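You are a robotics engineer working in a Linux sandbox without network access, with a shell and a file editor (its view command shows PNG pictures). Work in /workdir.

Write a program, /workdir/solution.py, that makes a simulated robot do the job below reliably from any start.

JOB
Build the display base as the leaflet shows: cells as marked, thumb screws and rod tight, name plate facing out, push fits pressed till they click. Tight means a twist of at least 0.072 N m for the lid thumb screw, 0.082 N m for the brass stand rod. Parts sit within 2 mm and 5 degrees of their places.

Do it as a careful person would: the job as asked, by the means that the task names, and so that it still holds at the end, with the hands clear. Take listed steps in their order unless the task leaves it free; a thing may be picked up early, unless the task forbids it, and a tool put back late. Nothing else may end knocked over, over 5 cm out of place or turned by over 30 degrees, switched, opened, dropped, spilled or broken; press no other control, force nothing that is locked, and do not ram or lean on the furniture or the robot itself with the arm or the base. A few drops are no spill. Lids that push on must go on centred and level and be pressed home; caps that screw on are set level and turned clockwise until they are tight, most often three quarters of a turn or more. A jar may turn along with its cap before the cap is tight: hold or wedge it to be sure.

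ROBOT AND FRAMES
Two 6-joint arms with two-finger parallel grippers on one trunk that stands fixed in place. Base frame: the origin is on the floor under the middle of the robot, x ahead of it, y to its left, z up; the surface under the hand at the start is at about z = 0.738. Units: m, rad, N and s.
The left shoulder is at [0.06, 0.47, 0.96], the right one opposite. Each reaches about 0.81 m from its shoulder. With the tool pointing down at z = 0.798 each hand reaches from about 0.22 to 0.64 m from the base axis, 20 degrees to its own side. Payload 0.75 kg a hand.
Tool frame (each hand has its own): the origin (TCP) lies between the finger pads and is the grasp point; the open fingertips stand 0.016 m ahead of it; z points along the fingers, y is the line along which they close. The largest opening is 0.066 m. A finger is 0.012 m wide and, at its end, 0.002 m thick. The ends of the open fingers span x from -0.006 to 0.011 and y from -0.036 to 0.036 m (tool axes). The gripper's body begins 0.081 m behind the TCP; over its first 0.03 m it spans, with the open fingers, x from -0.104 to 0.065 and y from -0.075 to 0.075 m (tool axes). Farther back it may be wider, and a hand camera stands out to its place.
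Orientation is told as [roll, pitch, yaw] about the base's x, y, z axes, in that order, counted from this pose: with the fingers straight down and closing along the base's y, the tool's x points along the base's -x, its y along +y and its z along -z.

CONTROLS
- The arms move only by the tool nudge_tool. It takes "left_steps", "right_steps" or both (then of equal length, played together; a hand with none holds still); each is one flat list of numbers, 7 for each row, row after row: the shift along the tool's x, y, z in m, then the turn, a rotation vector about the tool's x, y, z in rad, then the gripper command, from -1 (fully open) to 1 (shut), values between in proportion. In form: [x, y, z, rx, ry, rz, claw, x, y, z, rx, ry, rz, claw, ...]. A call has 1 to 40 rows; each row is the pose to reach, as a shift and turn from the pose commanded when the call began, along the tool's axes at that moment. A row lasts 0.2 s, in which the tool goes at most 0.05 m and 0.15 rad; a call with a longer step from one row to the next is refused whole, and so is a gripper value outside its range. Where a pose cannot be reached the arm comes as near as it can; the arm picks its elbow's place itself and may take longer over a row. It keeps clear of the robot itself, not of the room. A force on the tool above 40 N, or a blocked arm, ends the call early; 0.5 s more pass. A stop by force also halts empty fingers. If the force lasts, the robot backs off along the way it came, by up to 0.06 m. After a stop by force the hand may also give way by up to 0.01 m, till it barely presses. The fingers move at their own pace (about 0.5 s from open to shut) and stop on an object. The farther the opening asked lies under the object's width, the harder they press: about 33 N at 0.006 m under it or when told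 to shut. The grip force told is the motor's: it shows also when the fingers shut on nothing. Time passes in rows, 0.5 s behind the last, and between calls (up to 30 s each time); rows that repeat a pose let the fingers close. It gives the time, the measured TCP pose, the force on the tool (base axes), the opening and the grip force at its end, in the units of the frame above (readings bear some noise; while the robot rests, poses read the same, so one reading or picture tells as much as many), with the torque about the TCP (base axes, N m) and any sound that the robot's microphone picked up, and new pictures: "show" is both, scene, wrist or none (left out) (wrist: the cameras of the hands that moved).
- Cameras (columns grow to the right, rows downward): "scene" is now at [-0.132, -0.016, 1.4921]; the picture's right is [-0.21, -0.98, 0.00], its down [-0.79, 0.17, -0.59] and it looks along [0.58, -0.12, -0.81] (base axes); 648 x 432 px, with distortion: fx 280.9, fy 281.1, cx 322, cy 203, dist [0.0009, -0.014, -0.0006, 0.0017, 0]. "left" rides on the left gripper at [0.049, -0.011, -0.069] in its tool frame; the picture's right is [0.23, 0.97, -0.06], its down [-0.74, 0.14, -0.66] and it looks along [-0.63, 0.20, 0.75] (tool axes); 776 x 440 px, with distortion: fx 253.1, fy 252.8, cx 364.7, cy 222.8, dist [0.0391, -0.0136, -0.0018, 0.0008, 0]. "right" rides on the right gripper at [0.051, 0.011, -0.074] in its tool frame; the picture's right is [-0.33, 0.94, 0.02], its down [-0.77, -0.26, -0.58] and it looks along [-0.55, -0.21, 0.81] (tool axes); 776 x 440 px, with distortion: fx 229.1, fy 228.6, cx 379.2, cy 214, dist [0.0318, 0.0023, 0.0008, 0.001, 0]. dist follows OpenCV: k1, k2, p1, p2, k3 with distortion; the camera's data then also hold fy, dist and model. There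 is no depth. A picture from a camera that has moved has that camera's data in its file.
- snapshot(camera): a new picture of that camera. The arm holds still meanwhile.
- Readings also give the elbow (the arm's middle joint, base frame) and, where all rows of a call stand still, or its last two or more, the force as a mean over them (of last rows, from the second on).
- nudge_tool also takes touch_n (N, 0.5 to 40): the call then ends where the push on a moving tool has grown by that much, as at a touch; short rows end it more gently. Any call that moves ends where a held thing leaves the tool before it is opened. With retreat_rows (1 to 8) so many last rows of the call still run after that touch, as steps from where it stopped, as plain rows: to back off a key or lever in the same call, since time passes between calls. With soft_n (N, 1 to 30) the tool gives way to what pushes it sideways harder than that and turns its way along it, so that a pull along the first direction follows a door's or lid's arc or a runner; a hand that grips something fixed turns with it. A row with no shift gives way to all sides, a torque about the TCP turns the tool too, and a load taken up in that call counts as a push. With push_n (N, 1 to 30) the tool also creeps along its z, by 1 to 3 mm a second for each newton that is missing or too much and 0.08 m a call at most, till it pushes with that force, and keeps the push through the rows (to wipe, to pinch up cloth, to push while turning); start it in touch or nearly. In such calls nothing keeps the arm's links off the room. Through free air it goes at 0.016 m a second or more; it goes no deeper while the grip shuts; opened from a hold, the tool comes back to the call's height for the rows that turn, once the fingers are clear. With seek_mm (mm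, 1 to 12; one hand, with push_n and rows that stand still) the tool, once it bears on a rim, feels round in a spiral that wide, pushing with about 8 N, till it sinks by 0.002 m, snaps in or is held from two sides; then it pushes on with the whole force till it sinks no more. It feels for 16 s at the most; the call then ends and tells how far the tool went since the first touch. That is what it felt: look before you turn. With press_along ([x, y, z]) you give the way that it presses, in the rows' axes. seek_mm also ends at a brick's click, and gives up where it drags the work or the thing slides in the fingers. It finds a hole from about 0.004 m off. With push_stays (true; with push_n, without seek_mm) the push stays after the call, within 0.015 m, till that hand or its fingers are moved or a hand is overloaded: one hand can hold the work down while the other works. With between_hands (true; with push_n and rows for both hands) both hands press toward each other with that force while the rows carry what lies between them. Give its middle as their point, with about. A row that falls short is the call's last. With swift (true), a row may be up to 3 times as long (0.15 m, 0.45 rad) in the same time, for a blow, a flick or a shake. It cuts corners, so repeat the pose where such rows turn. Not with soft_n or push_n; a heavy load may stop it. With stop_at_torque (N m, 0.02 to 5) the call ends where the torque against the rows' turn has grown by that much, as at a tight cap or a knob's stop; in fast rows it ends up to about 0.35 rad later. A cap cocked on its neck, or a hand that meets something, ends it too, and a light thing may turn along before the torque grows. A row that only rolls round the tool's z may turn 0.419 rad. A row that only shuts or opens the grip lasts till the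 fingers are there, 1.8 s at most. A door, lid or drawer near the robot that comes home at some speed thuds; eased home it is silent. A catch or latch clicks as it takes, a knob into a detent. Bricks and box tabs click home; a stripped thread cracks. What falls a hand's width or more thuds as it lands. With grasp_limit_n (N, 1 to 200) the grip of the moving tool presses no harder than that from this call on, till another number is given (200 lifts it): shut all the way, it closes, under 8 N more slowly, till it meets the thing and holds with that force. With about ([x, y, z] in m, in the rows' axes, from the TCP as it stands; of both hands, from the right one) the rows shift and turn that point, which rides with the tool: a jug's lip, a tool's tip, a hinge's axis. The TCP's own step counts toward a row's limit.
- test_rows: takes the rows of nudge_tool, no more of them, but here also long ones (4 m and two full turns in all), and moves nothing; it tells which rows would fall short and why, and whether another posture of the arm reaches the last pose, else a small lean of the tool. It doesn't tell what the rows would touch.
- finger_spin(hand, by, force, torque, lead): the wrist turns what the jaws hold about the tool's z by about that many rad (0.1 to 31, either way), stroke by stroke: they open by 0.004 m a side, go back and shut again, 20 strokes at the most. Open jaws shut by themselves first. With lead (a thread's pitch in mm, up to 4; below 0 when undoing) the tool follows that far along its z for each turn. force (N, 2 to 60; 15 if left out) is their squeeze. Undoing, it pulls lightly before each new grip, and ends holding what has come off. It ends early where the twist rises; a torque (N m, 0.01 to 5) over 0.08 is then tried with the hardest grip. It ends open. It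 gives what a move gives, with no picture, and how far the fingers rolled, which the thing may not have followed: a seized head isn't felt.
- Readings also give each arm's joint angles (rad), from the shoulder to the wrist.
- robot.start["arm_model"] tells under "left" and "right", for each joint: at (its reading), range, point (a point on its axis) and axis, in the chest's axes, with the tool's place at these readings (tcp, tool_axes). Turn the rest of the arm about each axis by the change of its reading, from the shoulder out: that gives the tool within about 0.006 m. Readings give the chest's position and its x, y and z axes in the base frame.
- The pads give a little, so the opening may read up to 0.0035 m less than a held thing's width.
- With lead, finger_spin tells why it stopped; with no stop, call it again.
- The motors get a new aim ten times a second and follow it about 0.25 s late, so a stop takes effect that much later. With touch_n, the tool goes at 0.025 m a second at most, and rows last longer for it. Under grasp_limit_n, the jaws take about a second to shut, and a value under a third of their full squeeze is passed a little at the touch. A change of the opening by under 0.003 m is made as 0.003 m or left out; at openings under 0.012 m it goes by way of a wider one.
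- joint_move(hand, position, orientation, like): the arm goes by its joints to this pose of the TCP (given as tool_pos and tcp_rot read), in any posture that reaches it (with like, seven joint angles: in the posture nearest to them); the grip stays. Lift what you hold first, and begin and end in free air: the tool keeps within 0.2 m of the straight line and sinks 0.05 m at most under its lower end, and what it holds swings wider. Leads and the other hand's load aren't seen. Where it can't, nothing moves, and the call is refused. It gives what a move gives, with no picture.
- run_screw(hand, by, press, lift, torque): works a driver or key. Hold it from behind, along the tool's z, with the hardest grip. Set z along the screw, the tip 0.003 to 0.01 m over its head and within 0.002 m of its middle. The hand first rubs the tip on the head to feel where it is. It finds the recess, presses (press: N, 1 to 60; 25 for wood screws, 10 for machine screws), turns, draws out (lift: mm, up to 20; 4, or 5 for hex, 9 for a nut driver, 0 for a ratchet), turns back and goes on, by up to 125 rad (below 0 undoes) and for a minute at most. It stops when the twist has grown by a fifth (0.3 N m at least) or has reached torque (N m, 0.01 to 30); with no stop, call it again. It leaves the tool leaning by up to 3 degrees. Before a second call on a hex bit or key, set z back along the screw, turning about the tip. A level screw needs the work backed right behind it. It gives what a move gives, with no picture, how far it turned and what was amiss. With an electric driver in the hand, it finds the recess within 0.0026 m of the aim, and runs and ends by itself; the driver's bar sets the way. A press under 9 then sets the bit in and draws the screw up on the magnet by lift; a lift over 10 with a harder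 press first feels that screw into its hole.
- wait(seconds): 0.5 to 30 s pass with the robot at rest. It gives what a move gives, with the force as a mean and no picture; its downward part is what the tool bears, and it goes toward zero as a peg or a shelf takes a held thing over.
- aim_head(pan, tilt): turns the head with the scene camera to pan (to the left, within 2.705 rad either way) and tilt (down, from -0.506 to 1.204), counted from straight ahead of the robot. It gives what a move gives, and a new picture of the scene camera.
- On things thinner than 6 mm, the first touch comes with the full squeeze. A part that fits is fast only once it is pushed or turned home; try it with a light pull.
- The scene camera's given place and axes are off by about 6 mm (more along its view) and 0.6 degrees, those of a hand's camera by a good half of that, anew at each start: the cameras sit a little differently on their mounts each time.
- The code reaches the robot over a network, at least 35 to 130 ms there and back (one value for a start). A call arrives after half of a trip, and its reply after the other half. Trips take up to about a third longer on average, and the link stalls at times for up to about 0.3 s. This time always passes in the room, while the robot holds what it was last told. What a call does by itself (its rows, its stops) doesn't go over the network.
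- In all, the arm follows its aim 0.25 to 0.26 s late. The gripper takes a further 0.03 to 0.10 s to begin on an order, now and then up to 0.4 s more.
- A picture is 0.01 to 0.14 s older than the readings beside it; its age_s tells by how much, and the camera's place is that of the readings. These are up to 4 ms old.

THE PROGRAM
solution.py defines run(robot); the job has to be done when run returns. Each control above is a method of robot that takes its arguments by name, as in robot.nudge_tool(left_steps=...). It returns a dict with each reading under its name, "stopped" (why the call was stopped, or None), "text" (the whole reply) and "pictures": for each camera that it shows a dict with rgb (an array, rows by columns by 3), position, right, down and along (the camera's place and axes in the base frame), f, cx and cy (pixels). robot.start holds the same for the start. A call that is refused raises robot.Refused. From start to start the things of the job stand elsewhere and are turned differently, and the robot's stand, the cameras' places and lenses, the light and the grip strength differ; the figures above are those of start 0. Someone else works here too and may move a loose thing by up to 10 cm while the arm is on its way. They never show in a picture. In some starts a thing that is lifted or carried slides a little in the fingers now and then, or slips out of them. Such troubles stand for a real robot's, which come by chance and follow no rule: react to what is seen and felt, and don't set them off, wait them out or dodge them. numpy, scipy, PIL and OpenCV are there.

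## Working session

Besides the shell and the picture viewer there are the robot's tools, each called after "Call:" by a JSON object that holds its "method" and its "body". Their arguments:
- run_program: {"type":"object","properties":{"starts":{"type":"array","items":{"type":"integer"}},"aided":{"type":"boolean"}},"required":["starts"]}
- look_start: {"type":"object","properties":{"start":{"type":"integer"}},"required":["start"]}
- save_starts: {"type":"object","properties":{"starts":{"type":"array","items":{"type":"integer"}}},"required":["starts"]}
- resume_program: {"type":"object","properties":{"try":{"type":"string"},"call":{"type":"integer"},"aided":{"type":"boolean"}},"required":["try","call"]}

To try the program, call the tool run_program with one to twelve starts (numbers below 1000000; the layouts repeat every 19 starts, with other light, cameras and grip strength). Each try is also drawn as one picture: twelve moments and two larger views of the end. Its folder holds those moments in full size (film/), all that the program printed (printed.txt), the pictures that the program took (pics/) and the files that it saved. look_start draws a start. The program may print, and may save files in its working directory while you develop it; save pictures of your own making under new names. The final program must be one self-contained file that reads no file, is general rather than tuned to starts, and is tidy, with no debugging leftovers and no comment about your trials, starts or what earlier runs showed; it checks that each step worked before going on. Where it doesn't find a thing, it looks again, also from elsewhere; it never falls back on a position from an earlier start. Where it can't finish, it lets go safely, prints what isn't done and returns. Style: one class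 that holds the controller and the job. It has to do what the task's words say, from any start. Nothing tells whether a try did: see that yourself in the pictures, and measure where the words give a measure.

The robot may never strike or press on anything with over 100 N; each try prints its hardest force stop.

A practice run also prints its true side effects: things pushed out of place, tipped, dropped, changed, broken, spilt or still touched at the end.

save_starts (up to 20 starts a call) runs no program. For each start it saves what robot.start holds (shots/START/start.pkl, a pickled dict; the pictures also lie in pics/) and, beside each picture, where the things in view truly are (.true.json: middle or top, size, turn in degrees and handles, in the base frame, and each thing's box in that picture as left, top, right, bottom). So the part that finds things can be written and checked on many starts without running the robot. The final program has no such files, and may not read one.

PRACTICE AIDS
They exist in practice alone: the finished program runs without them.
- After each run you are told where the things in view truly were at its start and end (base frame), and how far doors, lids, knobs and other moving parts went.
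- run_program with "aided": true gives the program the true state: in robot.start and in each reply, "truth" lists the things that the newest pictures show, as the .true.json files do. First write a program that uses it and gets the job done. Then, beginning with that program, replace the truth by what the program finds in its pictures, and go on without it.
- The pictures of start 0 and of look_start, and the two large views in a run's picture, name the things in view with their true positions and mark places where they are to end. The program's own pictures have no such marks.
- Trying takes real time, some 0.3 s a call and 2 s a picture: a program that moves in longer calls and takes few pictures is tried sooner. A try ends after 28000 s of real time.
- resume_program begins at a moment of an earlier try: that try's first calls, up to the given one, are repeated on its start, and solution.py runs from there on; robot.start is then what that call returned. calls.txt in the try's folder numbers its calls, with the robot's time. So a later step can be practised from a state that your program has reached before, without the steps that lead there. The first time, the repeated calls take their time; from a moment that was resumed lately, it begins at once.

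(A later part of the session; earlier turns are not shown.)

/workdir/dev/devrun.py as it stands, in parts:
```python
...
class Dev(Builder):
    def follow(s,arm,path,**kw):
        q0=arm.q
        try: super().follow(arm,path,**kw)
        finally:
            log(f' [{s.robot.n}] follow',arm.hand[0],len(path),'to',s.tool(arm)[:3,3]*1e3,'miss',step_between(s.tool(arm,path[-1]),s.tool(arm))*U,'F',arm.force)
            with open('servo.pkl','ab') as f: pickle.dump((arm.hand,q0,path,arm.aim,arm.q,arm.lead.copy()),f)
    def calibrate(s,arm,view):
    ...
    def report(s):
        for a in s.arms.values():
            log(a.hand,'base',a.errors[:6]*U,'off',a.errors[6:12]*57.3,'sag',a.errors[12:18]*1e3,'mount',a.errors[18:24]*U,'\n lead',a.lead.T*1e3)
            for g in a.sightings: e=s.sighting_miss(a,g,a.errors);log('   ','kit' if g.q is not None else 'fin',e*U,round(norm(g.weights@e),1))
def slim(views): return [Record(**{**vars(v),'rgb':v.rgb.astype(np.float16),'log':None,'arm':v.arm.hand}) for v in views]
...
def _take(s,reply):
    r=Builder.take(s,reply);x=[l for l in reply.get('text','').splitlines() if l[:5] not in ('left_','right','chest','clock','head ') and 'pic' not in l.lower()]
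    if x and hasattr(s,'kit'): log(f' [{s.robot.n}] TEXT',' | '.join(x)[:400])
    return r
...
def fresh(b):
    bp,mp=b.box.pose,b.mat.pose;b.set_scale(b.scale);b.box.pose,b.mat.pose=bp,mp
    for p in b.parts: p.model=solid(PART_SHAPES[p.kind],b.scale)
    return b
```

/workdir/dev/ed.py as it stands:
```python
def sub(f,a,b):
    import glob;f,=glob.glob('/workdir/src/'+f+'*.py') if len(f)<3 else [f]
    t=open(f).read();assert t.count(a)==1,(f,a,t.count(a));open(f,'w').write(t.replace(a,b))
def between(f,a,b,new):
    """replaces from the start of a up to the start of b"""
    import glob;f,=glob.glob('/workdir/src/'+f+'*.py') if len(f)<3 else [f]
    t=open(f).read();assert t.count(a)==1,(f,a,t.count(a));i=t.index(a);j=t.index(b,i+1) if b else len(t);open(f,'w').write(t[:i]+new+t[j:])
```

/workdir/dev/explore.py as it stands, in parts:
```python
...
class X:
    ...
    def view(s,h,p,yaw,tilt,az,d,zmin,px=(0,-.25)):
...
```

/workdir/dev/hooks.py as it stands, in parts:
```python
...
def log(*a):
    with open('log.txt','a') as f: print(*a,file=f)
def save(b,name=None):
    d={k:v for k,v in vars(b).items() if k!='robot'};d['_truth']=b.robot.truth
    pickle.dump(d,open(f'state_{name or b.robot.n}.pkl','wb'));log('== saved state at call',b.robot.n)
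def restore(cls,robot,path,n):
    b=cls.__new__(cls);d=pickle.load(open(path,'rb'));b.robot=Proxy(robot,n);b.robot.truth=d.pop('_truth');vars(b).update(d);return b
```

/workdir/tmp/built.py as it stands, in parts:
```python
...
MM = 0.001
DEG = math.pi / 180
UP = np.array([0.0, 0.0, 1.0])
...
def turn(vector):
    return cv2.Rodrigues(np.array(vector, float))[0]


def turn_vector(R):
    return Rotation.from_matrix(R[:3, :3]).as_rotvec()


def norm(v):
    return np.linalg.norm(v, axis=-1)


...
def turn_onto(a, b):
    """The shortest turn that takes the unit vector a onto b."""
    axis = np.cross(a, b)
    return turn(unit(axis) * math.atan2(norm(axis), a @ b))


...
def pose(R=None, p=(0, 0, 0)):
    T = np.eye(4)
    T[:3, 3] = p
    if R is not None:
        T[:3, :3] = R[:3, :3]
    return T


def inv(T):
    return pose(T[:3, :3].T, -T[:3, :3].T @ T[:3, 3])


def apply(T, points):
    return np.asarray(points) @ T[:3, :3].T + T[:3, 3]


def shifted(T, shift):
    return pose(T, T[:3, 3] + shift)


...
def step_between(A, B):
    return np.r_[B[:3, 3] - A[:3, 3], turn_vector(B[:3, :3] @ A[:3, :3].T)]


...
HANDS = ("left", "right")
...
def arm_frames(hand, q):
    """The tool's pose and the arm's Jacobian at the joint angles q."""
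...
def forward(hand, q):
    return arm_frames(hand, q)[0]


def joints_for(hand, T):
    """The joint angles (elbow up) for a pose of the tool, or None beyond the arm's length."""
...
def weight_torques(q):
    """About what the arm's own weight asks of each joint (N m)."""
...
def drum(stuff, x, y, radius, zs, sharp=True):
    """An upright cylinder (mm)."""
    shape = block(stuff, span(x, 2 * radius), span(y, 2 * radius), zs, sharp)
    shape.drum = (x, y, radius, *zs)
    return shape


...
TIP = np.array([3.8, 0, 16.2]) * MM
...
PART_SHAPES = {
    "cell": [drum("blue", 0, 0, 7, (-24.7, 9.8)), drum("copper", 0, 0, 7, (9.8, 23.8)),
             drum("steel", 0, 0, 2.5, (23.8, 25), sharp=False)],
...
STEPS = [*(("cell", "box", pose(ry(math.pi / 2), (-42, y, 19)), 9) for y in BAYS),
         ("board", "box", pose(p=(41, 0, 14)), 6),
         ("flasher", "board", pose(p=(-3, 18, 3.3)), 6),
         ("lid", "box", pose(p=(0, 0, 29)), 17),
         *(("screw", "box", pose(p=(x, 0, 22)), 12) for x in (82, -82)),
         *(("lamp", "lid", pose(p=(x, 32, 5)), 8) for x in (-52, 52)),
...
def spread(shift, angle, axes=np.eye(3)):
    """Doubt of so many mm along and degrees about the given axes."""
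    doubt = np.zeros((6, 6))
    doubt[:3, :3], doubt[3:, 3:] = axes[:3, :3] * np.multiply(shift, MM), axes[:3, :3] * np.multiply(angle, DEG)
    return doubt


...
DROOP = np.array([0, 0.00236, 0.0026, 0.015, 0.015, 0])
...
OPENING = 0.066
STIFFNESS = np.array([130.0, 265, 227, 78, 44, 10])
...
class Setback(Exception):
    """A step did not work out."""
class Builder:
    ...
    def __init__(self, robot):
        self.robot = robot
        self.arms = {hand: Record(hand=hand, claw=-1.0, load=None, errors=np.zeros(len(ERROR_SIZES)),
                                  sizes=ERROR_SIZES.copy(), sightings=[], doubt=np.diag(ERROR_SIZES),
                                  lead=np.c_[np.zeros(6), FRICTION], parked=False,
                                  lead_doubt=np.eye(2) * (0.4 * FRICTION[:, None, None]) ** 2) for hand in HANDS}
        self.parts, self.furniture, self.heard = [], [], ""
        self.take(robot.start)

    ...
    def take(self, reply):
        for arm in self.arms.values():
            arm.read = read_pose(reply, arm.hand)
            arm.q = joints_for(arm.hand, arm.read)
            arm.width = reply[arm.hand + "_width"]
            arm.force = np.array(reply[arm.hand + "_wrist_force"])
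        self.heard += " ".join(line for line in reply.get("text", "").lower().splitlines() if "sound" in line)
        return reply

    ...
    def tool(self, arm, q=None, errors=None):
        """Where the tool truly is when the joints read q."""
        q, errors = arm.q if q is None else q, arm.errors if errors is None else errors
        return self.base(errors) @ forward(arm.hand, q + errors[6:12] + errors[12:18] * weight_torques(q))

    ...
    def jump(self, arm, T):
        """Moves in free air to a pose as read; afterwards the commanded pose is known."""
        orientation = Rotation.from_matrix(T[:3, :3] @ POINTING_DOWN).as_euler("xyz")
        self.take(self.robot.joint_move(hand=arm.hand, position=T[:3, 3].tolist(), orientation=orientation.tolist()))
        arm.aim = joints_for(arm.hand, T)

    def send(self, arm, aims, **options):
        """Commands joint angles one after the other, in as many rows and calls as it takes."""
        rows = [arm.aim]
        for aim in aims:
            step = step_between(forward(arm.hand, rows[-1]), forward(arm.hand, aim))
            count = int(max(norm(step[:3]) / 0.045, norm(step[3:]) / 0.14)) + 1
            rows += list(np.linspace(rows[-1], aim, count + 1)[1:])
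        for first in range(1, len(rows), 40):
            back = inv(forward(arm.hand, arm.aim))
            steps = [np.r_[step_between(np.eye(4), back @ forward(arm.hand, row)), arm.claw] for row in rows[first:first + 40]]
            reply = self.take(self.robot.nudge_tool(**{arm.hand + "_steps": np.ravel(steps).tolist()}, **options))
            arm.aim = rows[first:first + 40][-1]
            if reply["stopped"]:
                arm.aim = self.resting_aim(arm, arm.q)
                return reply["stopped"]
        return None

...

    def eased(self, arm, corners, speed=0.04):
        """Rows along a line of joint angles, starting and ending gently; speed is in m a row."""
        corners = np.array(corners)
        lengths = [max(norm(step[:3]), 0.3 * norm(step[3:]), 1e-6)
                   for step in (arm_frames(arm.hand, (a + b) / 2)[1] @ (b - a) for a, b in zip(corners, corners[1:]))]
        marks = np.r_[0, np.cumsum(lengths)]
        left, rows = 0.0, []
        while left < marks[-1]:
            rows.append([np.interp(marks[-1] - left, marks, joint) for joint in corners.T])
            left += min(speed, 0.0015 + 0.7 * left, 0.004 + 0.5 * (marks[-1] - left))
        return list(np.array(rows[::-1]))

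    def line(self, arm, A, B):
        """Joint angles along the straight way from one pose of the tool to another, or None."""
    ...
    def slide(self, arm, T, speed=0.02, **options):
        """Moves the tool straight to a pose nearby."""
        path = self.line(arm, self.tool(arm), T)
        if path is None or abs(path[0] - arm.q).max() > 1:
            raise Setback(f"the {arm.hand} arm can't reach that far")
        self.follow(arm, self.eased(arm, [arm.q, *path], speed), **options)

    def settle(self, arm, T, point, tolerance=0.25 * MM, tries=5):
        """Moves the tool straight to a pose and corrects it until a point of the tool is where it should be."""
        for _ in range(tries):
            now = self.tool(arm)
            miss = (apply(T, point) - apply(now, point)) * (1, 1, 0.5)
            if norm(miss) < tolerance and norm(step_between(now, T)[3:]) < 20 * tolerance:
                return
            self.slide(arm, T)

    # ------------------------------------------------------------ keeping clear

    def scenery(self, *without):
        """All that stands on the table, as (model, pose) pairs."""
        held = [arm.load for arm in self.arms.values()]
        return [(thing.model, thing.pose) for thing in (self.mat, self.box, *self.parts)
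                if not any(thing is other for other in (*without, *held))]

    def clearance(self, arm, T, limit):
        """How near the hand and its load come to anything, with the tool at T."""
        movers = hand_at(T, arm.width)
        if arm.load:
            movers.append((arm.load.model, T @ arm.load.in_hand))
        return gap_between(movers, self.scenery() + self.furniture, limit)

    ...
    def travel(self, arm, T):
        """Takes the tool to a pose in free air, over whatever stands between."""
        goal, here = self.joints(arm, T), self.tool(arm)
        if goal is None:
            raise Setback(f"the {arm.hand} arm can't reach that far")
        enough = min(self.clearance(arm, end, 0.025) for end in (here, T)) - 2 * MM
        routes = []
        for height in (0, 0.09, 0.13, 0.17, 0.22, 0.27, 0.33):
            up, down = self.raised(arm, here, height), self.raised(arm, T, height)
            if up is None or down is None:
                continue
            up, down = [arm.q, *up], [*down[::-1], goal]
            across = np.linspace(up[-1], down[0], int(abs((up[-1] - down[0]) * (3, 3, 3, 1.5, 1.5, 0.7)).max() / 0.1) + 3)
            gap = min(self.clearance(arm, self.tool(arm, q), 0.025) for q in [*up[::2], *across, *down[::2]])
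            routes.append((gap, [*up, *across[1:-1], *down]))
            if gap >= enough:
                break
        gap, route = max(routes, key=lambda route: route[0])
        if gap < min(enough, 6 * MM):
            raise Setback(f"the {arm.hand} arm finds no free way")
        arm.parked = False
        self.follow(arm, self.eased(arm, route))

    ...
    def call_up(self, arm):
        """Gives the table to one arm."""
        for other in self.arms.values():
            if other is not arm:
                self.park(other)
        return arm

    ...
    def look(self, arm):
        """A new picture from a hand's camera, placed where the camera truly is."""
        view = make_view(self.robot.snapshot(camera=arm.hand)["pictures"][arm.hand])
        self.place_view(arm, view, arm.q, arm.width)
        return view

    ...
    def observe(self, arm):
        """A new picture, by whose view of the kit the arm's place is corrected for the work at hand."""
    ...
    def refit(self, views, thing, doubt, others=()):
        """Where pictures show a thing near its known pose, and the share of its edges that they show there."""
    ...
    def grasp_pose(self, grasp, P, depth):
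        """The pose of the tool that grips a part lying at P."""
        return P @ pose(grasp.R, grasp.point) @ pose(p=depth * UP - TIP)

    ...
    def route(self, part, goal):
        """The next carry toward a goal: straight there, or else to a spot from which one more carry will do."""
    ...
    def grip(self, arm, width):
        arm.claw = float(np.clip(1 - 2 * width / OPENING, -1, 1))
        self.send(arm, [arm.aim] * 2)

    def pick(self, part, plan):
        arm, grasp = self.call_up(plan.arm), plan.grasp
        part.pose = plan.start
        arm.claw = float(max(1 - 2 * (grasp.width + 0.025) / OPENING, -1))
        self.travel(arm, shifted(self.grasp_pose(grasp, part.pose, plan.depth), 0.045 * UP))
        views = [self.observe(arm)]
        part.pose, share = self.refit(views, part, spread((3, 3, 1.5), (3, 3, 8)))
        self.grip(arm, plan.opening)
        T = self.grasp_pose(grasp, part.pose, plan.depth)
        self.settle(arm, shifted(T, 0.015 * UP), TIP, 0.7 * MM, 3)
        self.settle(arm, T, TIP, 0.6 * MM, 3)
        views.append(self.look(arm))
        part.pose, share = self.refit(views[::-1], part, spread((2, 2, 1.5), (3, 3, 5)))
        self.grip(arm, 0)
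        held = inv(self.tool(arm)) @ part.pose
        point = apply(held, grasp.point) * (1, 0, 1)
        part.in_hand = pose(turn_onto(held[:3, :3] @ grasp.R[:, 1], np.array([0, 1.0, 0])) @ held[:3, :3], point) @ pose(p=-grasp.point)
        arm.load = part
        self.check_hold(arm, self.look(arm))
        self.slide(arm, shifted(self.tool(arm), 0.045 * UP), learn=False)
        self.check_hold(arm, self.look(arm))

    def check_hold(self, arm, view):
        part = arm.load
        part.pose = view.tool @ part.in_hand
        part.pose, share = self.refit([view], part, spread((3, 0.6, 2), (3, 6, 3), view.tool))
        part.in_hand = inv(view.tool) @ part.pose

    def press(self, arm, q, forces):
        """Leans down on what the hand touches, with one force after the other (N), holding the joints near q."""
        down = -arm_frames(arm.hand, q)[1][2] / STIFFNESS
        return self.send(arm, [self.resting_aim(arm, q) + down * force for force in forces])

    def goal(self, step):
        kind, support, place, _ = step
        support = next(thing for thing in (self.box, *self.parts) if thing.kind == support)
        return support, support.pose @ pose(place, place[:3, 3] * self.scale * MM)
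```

View /workdir/tmp/a.png

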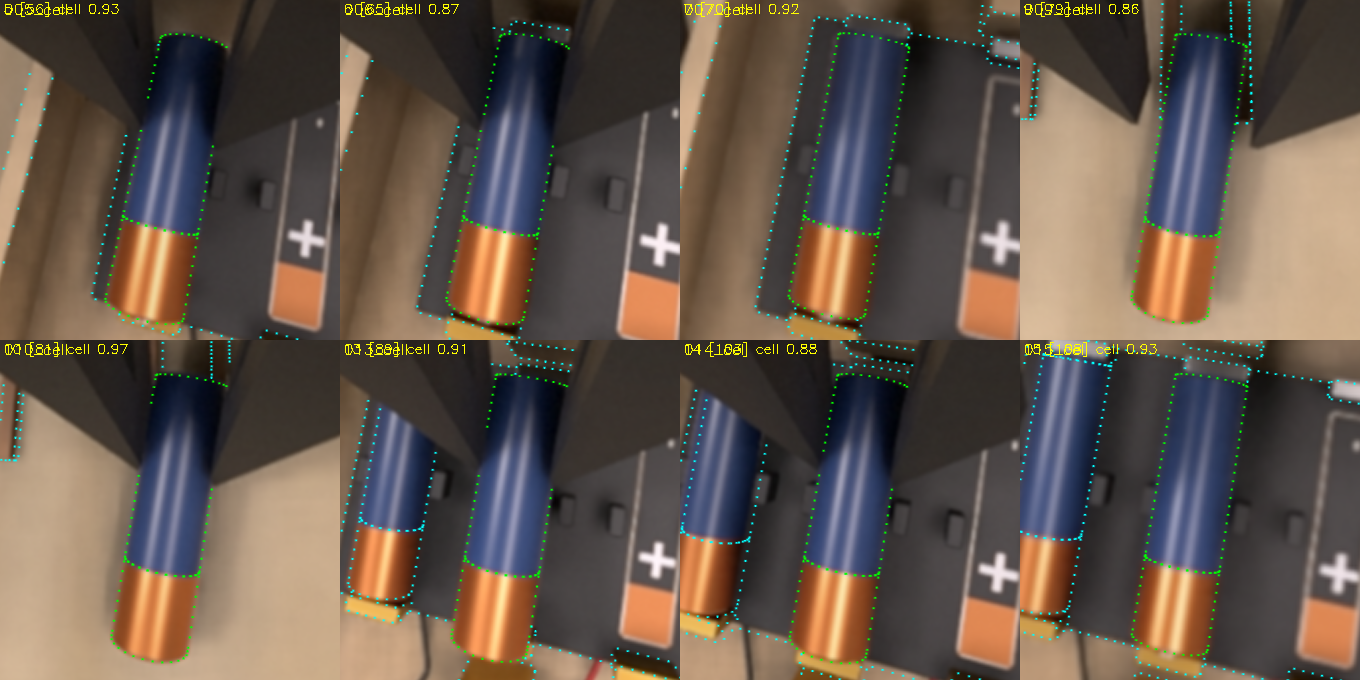

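```bash
cd /workdir && cp -r src tmp/src_013 && PYTHONPATH=dev python - <<'E'
from ed import *
between('m','DROOP = ','OPENING','''DROOP = np.array([0, 2.6, 2.3, 12, 5, 0]) / 1000
FRICTION = np.array([2.7, 3.4, 7, 2.5, 2.6, 3.6]) / 1000
LOAD_FRICTION = np.array([0, 1.45, 0, 2.7, 3.6, 0]) / 1000
''')
sub('m','''                                  lead=np.c_[np.zeros(6), FRICTION], parked=False,
                                  lead_doubt=np.eye(2) * (0.4 * FRICTION[:, None, None]) ** 2) for hand in HANDS}''','''                                  trim=np.zeros((3, 6)), parked=False, astray=False) for hand in HANDS}''')
sub('m','''            arm.force = np.array(reply[arm.hand + "_wrist_force"])
        self.heard += " ".join(line for line in reply.get("text", "").lower().splitlines() if "sound" in line)''','''            arm.wrench = np.r_[reply[arm.hand + "_wrist_force"], reply[arm.hand + "_moment"]]
        self.heard += " ".join(line for line in reply.get("text", "").splitlines() if line.startswith("heard"))''')
between('m','''            if reply["stopped"]:''','    def eased','''            if reply["stopped"] or "push_n" in options:
                arm.aim = self.resting_aim(arm.q) - arm.wrench @ arm_frames(arm.hand, arm.q)[1] / STIFFNESS
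                arm.astray = True
                return reply["stopped"]
        return None

    def resting_aim(self, q, way=0):
        """The command that holds the joints at q, on the verge of moving in the given directions."""
        torques = weight_torques(q)
        return q - DROOP * torques + way * (FRICTION + LOAD_FRICTION * abs(torques))

    def follow(self, arm, path, free=True):
        """Leads the joints along a path, the commands running ahead by the friction last felt in free air."""
        start, aims, joints = arm.q, [], np.arange(6)
        arm.trim *= np.exp(-abs(path[-1] - start) / 0.05)
        for before, q in zip([start, *path], path):
            moving = (abs(path[-1] - start) > 0.0003) | (abs(q - before) > 0.0003)
            way = np.sign(q - before).astype(int) * moving
            aims.append(self.resting_aim(q, way) + arm.trim[way, joints])
        stopped = self.send(arm, aims + aims[-1:])
        if stopped:
            raise Setback(f"the {arm.hand} arm was stopped: {stopped}")
        if free:
            arm.trim[way, joints] += 0.7 * abs(way) * np.clip(path[-1] - arm.q, -0.008, 0.008)

''')
between('m','    def settle(','    # ------------------------------------------------------------ keeping','''    def settle(self, arm, T, point, tolerance, tries):
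        """Brings a point of the tool over its place at T; small misses are left to the wrist, which sticks least."""
        lever = pose(p=point)
        for _ in range(tries):
            now = self.tool(arm) @ lever
            miss = step_between(now, T @ lever)
            if norm(miss[:3]) > 2.5 * MM or norm(miss[3:]) > 1.2 * DEG:
                self.slide(arm, T)
            elif norm(miss[:2]) > tolerance:
                slopes = np.array([step_between(now, self.tool(arm, arm.q + 0.001 * joint) @ lever) for joint in np.eye(6)[3:]])
                weights = np.array([1, 1, 0.1, 0.02, 0.02, 0.04])
                change = 0.001 * np.linalg.lstsq((slopes * weights).T, miss * weights, rcond=None)[0]
                self.follow(arm, [arm.q + np.r_[0, 0, 0, change]])
            else:
                return

''')
sub('m','''        goal, here = self.joints(arm, T), self.tool(arm)
''','''        if arm.astray and self.clearance(arm, self.tool(arm), 0.02) > 0.015:
            self.jump(arm, forward(arm.hand, self.resting_aim(arm.q)))
        goal, here = self.joints(arm, T), self.tool(arm)
''')
sub('m','''        arm.aim = joints_for(arm.hand, T)
''','''        arm.aim, arm.astray = joints_for(arm.hand, T), False
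''')
sub('c','''[drum("blue", 0, 0, 7, (-24.7, 9.8)), drum("copper", 0, 0, 7, (9.8, 23.8)),''','''[drum("blue", 0, 0, 6.93, (-24.5, 9.8)), drum("copper", 0, 0, 6.93, (9.8, 23.6)),''')
between('p','    def pick(','    def goal','''    def pick(self, part, plan):
        arm, grasp = self.call_up(plan.arm), plan.grasp
        part.pose = plan.start
        arm.claw = float(max(1 - 2 * (grasp.width + 0.025) / OPENING, -1))
        self.travel(arm, shifted(self.grasp_pose(grasp, part.pose, plan.depth), 0.045 * UP))
        views = [self.observe(arm)]
        part.pose, share = self.refit(views, part, spread((3, 3, 1), (3, 3, 8)))
        arm.claw = float(1 - 2 * plan.opening / OPENING)
        T = self.grasp_pose(grasp, part.pose, plan.depth)
        self.settle(arm, shifted(T, 0.015 * UP), TIP, MM, 3)
        self.settle(arm, T, TIP, 0.7 * MM, 3)
        views.append(self.look(arm))
        part.pose, share = self.refit(views[::-1], part, spread((2, 2, 1), (3, 3, 5)))
        self.grip(arm, 0)
        held = inv(self.tool(arm)) @ part.pose
        point = apply(held, grasp.point) * (1, 0, 1)
        part.in_hand = pose(turn_onto(held[:3, :3] @ grasp.R[:, 1], np.array([0, 1.0, 0])) @ held[:3, :3], point) @ pose(p=-grasp.point)
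        arm.load = part
        self.slide(arm, shifted(self.tool(arm), 0.045 * UP), free=False)
        self.check_hold(arm, self.look(arm))

    def check_hold(self, arm, view):
        part = arm.load
        part.pose = view.tool @ part.in_hand
        part.pose, share = self.refit([view], part, spread((3, 0.6, 2), (3, 6, 3), view.tool))
        part.in_hand = inv(view.tool) @ part.pose

    def press(self, arm, q, forces):
        """Leans down on what the hand touches, with one force after the other (N), holding the joints near q."""
        down = -arm_frames(arm.hand, q)[1][2] / STIFFNESS
        return self.send(arm, [self.resting_aim(q) + down * force for force in forces])

''')
f='/workdir/dev/devrun.py'
sub(f,"'F',arm.force)","'F',arm.wrench[:3])")
sub(f,"arm.lead.copy()),f)","arm.trim.copy(),kw),f)")
sub(f,",'\\n lead',a.lead.T*1e3)",")")
sub(f,"('left_','right',","('left_','left ','right',")
sub(f,"    for p in b.parts: p.model","    for a in b.arms.values():\n        if not hasattr(a,'trim'): a.trim=np.zeros((3,6));a.astray=False\n    for p in b.parts: p.model")
E
cat > dev/proto.py <<'E'
from devrun import *
def tr(b,*names): return [(t['name'],t['centre'],t['foot_top_z'],t['yaw'],t['tilt']) for t in b.robot.reply.get('truth',[]) if any(n in t['name'] for n in names) and 'centre' in t]
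def fetch(b,step):
    kind=step[0];sup,G=b.goal(step);t=time.time()
    while True:
        plan,part=min(((b.route(p,G),p) for p in b.parts if p.kind==kind and p.step is None),key=lambda x:x[0].cost)
        log('=====',kind,plan.arm.hand,'cost %.2f'%plan.cost,plan.final,plan.grasp.point*1e3,plan.depth,'tilt',[round(math.acos(-b.grasp_pose(plan.grasp,S,0)[2,2])/DEG) for S in (plan.start,plan.end)],'%.0fs'%(time.time()-t))
        b.pick(part,plan);a=plan.arm;log('width',a.width*1e3,plan.grasp.width*1e3)
        if plan.final: break
        T=plan.end@inv(part.in_hand);b.travel(a,shifted(T,.03*UP));b.slide(a,T,.005,free=False);b.grip(a,plan.release);part.pose=b.tool(a)@part.in_hand;a.load=None;b.slide(a,shifted(T,.04*UP))
    b.job=Record(plan=plan,part=part,step=step,var=inv(G)@plan.end,arm=a);return b.job
def Tat(b,h,off=(0,0)): j=b.job;return shifted(b.goal(j.step)[1]@j.var,np.r_[off,h])@inv(j.part.in_hand)
def st(b,n):
    j=b.job;a=j.arm;d=step_between(b.goal(j.step)[1]@j.var,b.tool(a)@j.part.in_hand);log(f'  >> [{b.robot.n}]',n,d*U,'w %.1f'%(a.width*1e3),'F',a.wrench);return d[2]
def hover(b):
    j=b.job;a=j.arm;part=j.part;touch=j.step[3]*MM*b.scale;sup=b.goal(j.step)[0]
    b.travel(a,Tat(b,touch+.03))
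    for k in range(2):
        v=b.observe(a);b.check_hold(a,v)
        if sup is not b.box and part.kind!='cap': sup.pose,_=b.refit([v],sup,spread((1,1,.3),(.3,.3,.5)),[(part.model,part.pose)])
        b.settle(a,Tat(b,touch+.004),part.in_hand[:3,3],(2,.3)[k]*MM,(2,4)[k])
    st(b,'above')
def lower(b,off=(0,0)):
    j=b.job;h=j.step[3]*MM*b.scale
    for k in range(9):
        b.slide(j.arm,Tat(b,h-.004,off),.002,free=False);g=st(b,'probe')
        if g>h-.0015: return g
        h=g
    return g
def ramp(b,forces=(8,14,20,26)):
    a=b.job.arm;b.heard='';F0=4
    for F in forces:
        r=b.press(a,a.q,[(F+F0)/2,F,F]);st(b,F);F0=F
        if r or b.heard: break
    return b.heard
def release(b):
    j=b.job;a=j.arm;part=j.part
    b.press(a,a.q,[8,3,0]);b.grip(a,j.plan.release);part.pose=b.tool(a)@part.in_hand;a.load=None
    b.slide(a,shifted(b.tool(a),.035*UP),free=False);b.grip(a,.05);final(b)
def final(b):
    j=b.job;part=j.part;part.step=None;part.pose,_=b.refit([b.observe(j.arm)],part,spread(3,5));part.step=1
    log('  final',step_between(b.goal(j.step)[1]@j.var,part.pose)*U,tr(b,part.kind))
def poke(b,a,point,width,forces=(10,17,24,31)):
    R=b.tool(a);b.heard='';a.claw=float(1-2*width/OPENING)
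    for f in (1,.75,.5,.25,0):
        T=pose(turn(f*turn_vector(turn_onto(R[:3,2],-UP)))@R[:3,:3],point);T=T@pose(p=-TIP+(0 if f==1 else np.sign(T[2,0])*.004*np.array([1,0,0])));q=b.joints(a,shifted(T,.02*UP))
        if q is not None and q[2]>.6: break
    b.slide(a,shifted(T,.02*UP));b.settle(a,shifted(T,.006*UP),TIP,.7*MM,3);b.slide(a,shifted(T,-.002*UP),.002,free=False);F0=3
    log('  poke',f,step_between(T,b.tool(a))*U)
    for F in forces:
        r=b.press(a,a.q,[(F+F0)/2,F,F]);F0=F;log('  poke',F,step_between(T,b.tool(a))*U,a.wrench,a.width)
        if r or b.heard: break
    b.press(a,a.q,[8,3,0]);b.slide(a,shifted(b.tool(a),.035*UP),free=False);b.grip(a,.05);return b.heard
TOP={'cell':(None,.004),'board':((5,-16,32),0),'flasher':((0,0,10.6),0),'lamp':((0,0,18),.010),'cap':((0,0,15.2),0),'plate':((0,0,24),0),'mount':((0,0,19),.012)}
def place(b,step):
    j=fetch(b,step);hover(b);save(b);h=lower(b);part=j.part
    ok=ramp(b,(8,) if part.kind in('cell','lid') else (8,14,20,26));b.check_hold(j.arm,b.look(j.arm));st(b,'pressed');save(b)
    if not ok and part.kind not in('cell','lid'): return False
    release(b)
    if not ok and part.kind=='cell': ok=poke(b,j.arm,part.pose[:3,3]+.0065*UP,.004);final(b)
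    save(b);return ok or part.kind=='lid'
E
cat > solution.py <<'E'
import sys; sys.path.insert(0,'/workdir/dev')
from proto import *
def run(robot):
    t=time.time();b=fresh(restore(Dev,robot,'/workdir/runs/013_start0/state_37.pkl',37))
    for step in STEPS[2:6]:
        if not place(b,step): break
    print('calls',b.robot.n,'time',time.time()-t,b.robot.wall)
E
```

```text
(no output)
```

Call:
{"method": "resume_program", "body": {"try": "007_start0", "call": 37, "aided": true}}

```text
start 0: the program ran to its end; ended at 299 s after 121 calls; force stops 0; side effects: lb driver is still touched; picture: runs/014_start0/film.png
truly, at the start (base frame, m): base lid middle [0.566, -0.283, 0.755], turned 95.0 degrees; name plate middle [0.368, -0.329, 0.758], turned 82.0 degrees; battery cell middle [0.412, 0.286, 0.753], turned 133.0 degrees; battery cell middle [0.491, 0.169, 0.753], turned -112.0 degrees; battery cell middle [0.453, 0.076, 0.754], turned -96.0 degrees; dimmer board middle [0.397, 0.209, 0.77], turned 6.0 degrees; flasher module middle [0.321, 0.22, 0.752], turned -106.0 degrees; lid thumb screw middle [0.426, -0.347, 0.754], turned 75.0 degrees; lid thumb screw middle [0.388, -0.277, 0.754], turned 176.0 degrees; dimmer cap middle [0.36, -0.229, 0.754], turned 39.0 degrees; uplight lamp middle [0.389, -0.205, 0.757], turned 86.0 degrees; uplight lamp middle [0.344, 0.143, 0.757], turned -126.0 degrees; brass stand rod middle [0.516, 0.249, 0.814], turned 124.0 degrees; hull mount middle [0.584, 0.249, 0.76], turned -144.0 degrees; display base box middle [0.488, -0.09, 0.763], turned -86.0 degrees; display base board middle [0.469, -0.091, 0.755], turned -86.0 degrees
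truly, at the end (base frame, m): base lid middle [0.566, -0.283, 0.755], turned 95.0 degrees; name plate middle [0.368, -0.329, 0.758], turned 82.0 degrees; battery cell middle [0.412, 0.286, 0.753], turned 133.0 degrees; battery cell middle [0.491, 0.169, 0.754], turned -112.0 degrees; battery cell middle [0.513, -0.048, 0.765], turned -87.0 degrees; dimmer board middle [0.491, -0.13, 0.776], turned -86.0 degrees; flasher module middle [0.37, 0.249, 0.752], turned -106.0 degrees; dimmer cap middle [0.36, -0.229, 0.754], turned 39.0 degrees; uplight lamp middle [0.389, -0.205, 0.757], turned 86.0 degrees; uplight lamp middle [0.344, 0.143, 0.757], turned -126.0 degrees; brass stand rod middle [0.516, 0.249, 0.814], turned 124.0 degrees; hull mount middle [0.584, 0.249, 0.76], turned -144.0 degrees; display base box middle [0.488, -0.09, 0.763], turned -86.0 degrees; display base board middle [0.469, -0.091, 0.755], turned -86.0 degrees; display base leaflet middle [0.773, 0.057, 0.871], turned -90.0 degrees
calls 158 time 337.1600306034088 327.461621761322
```

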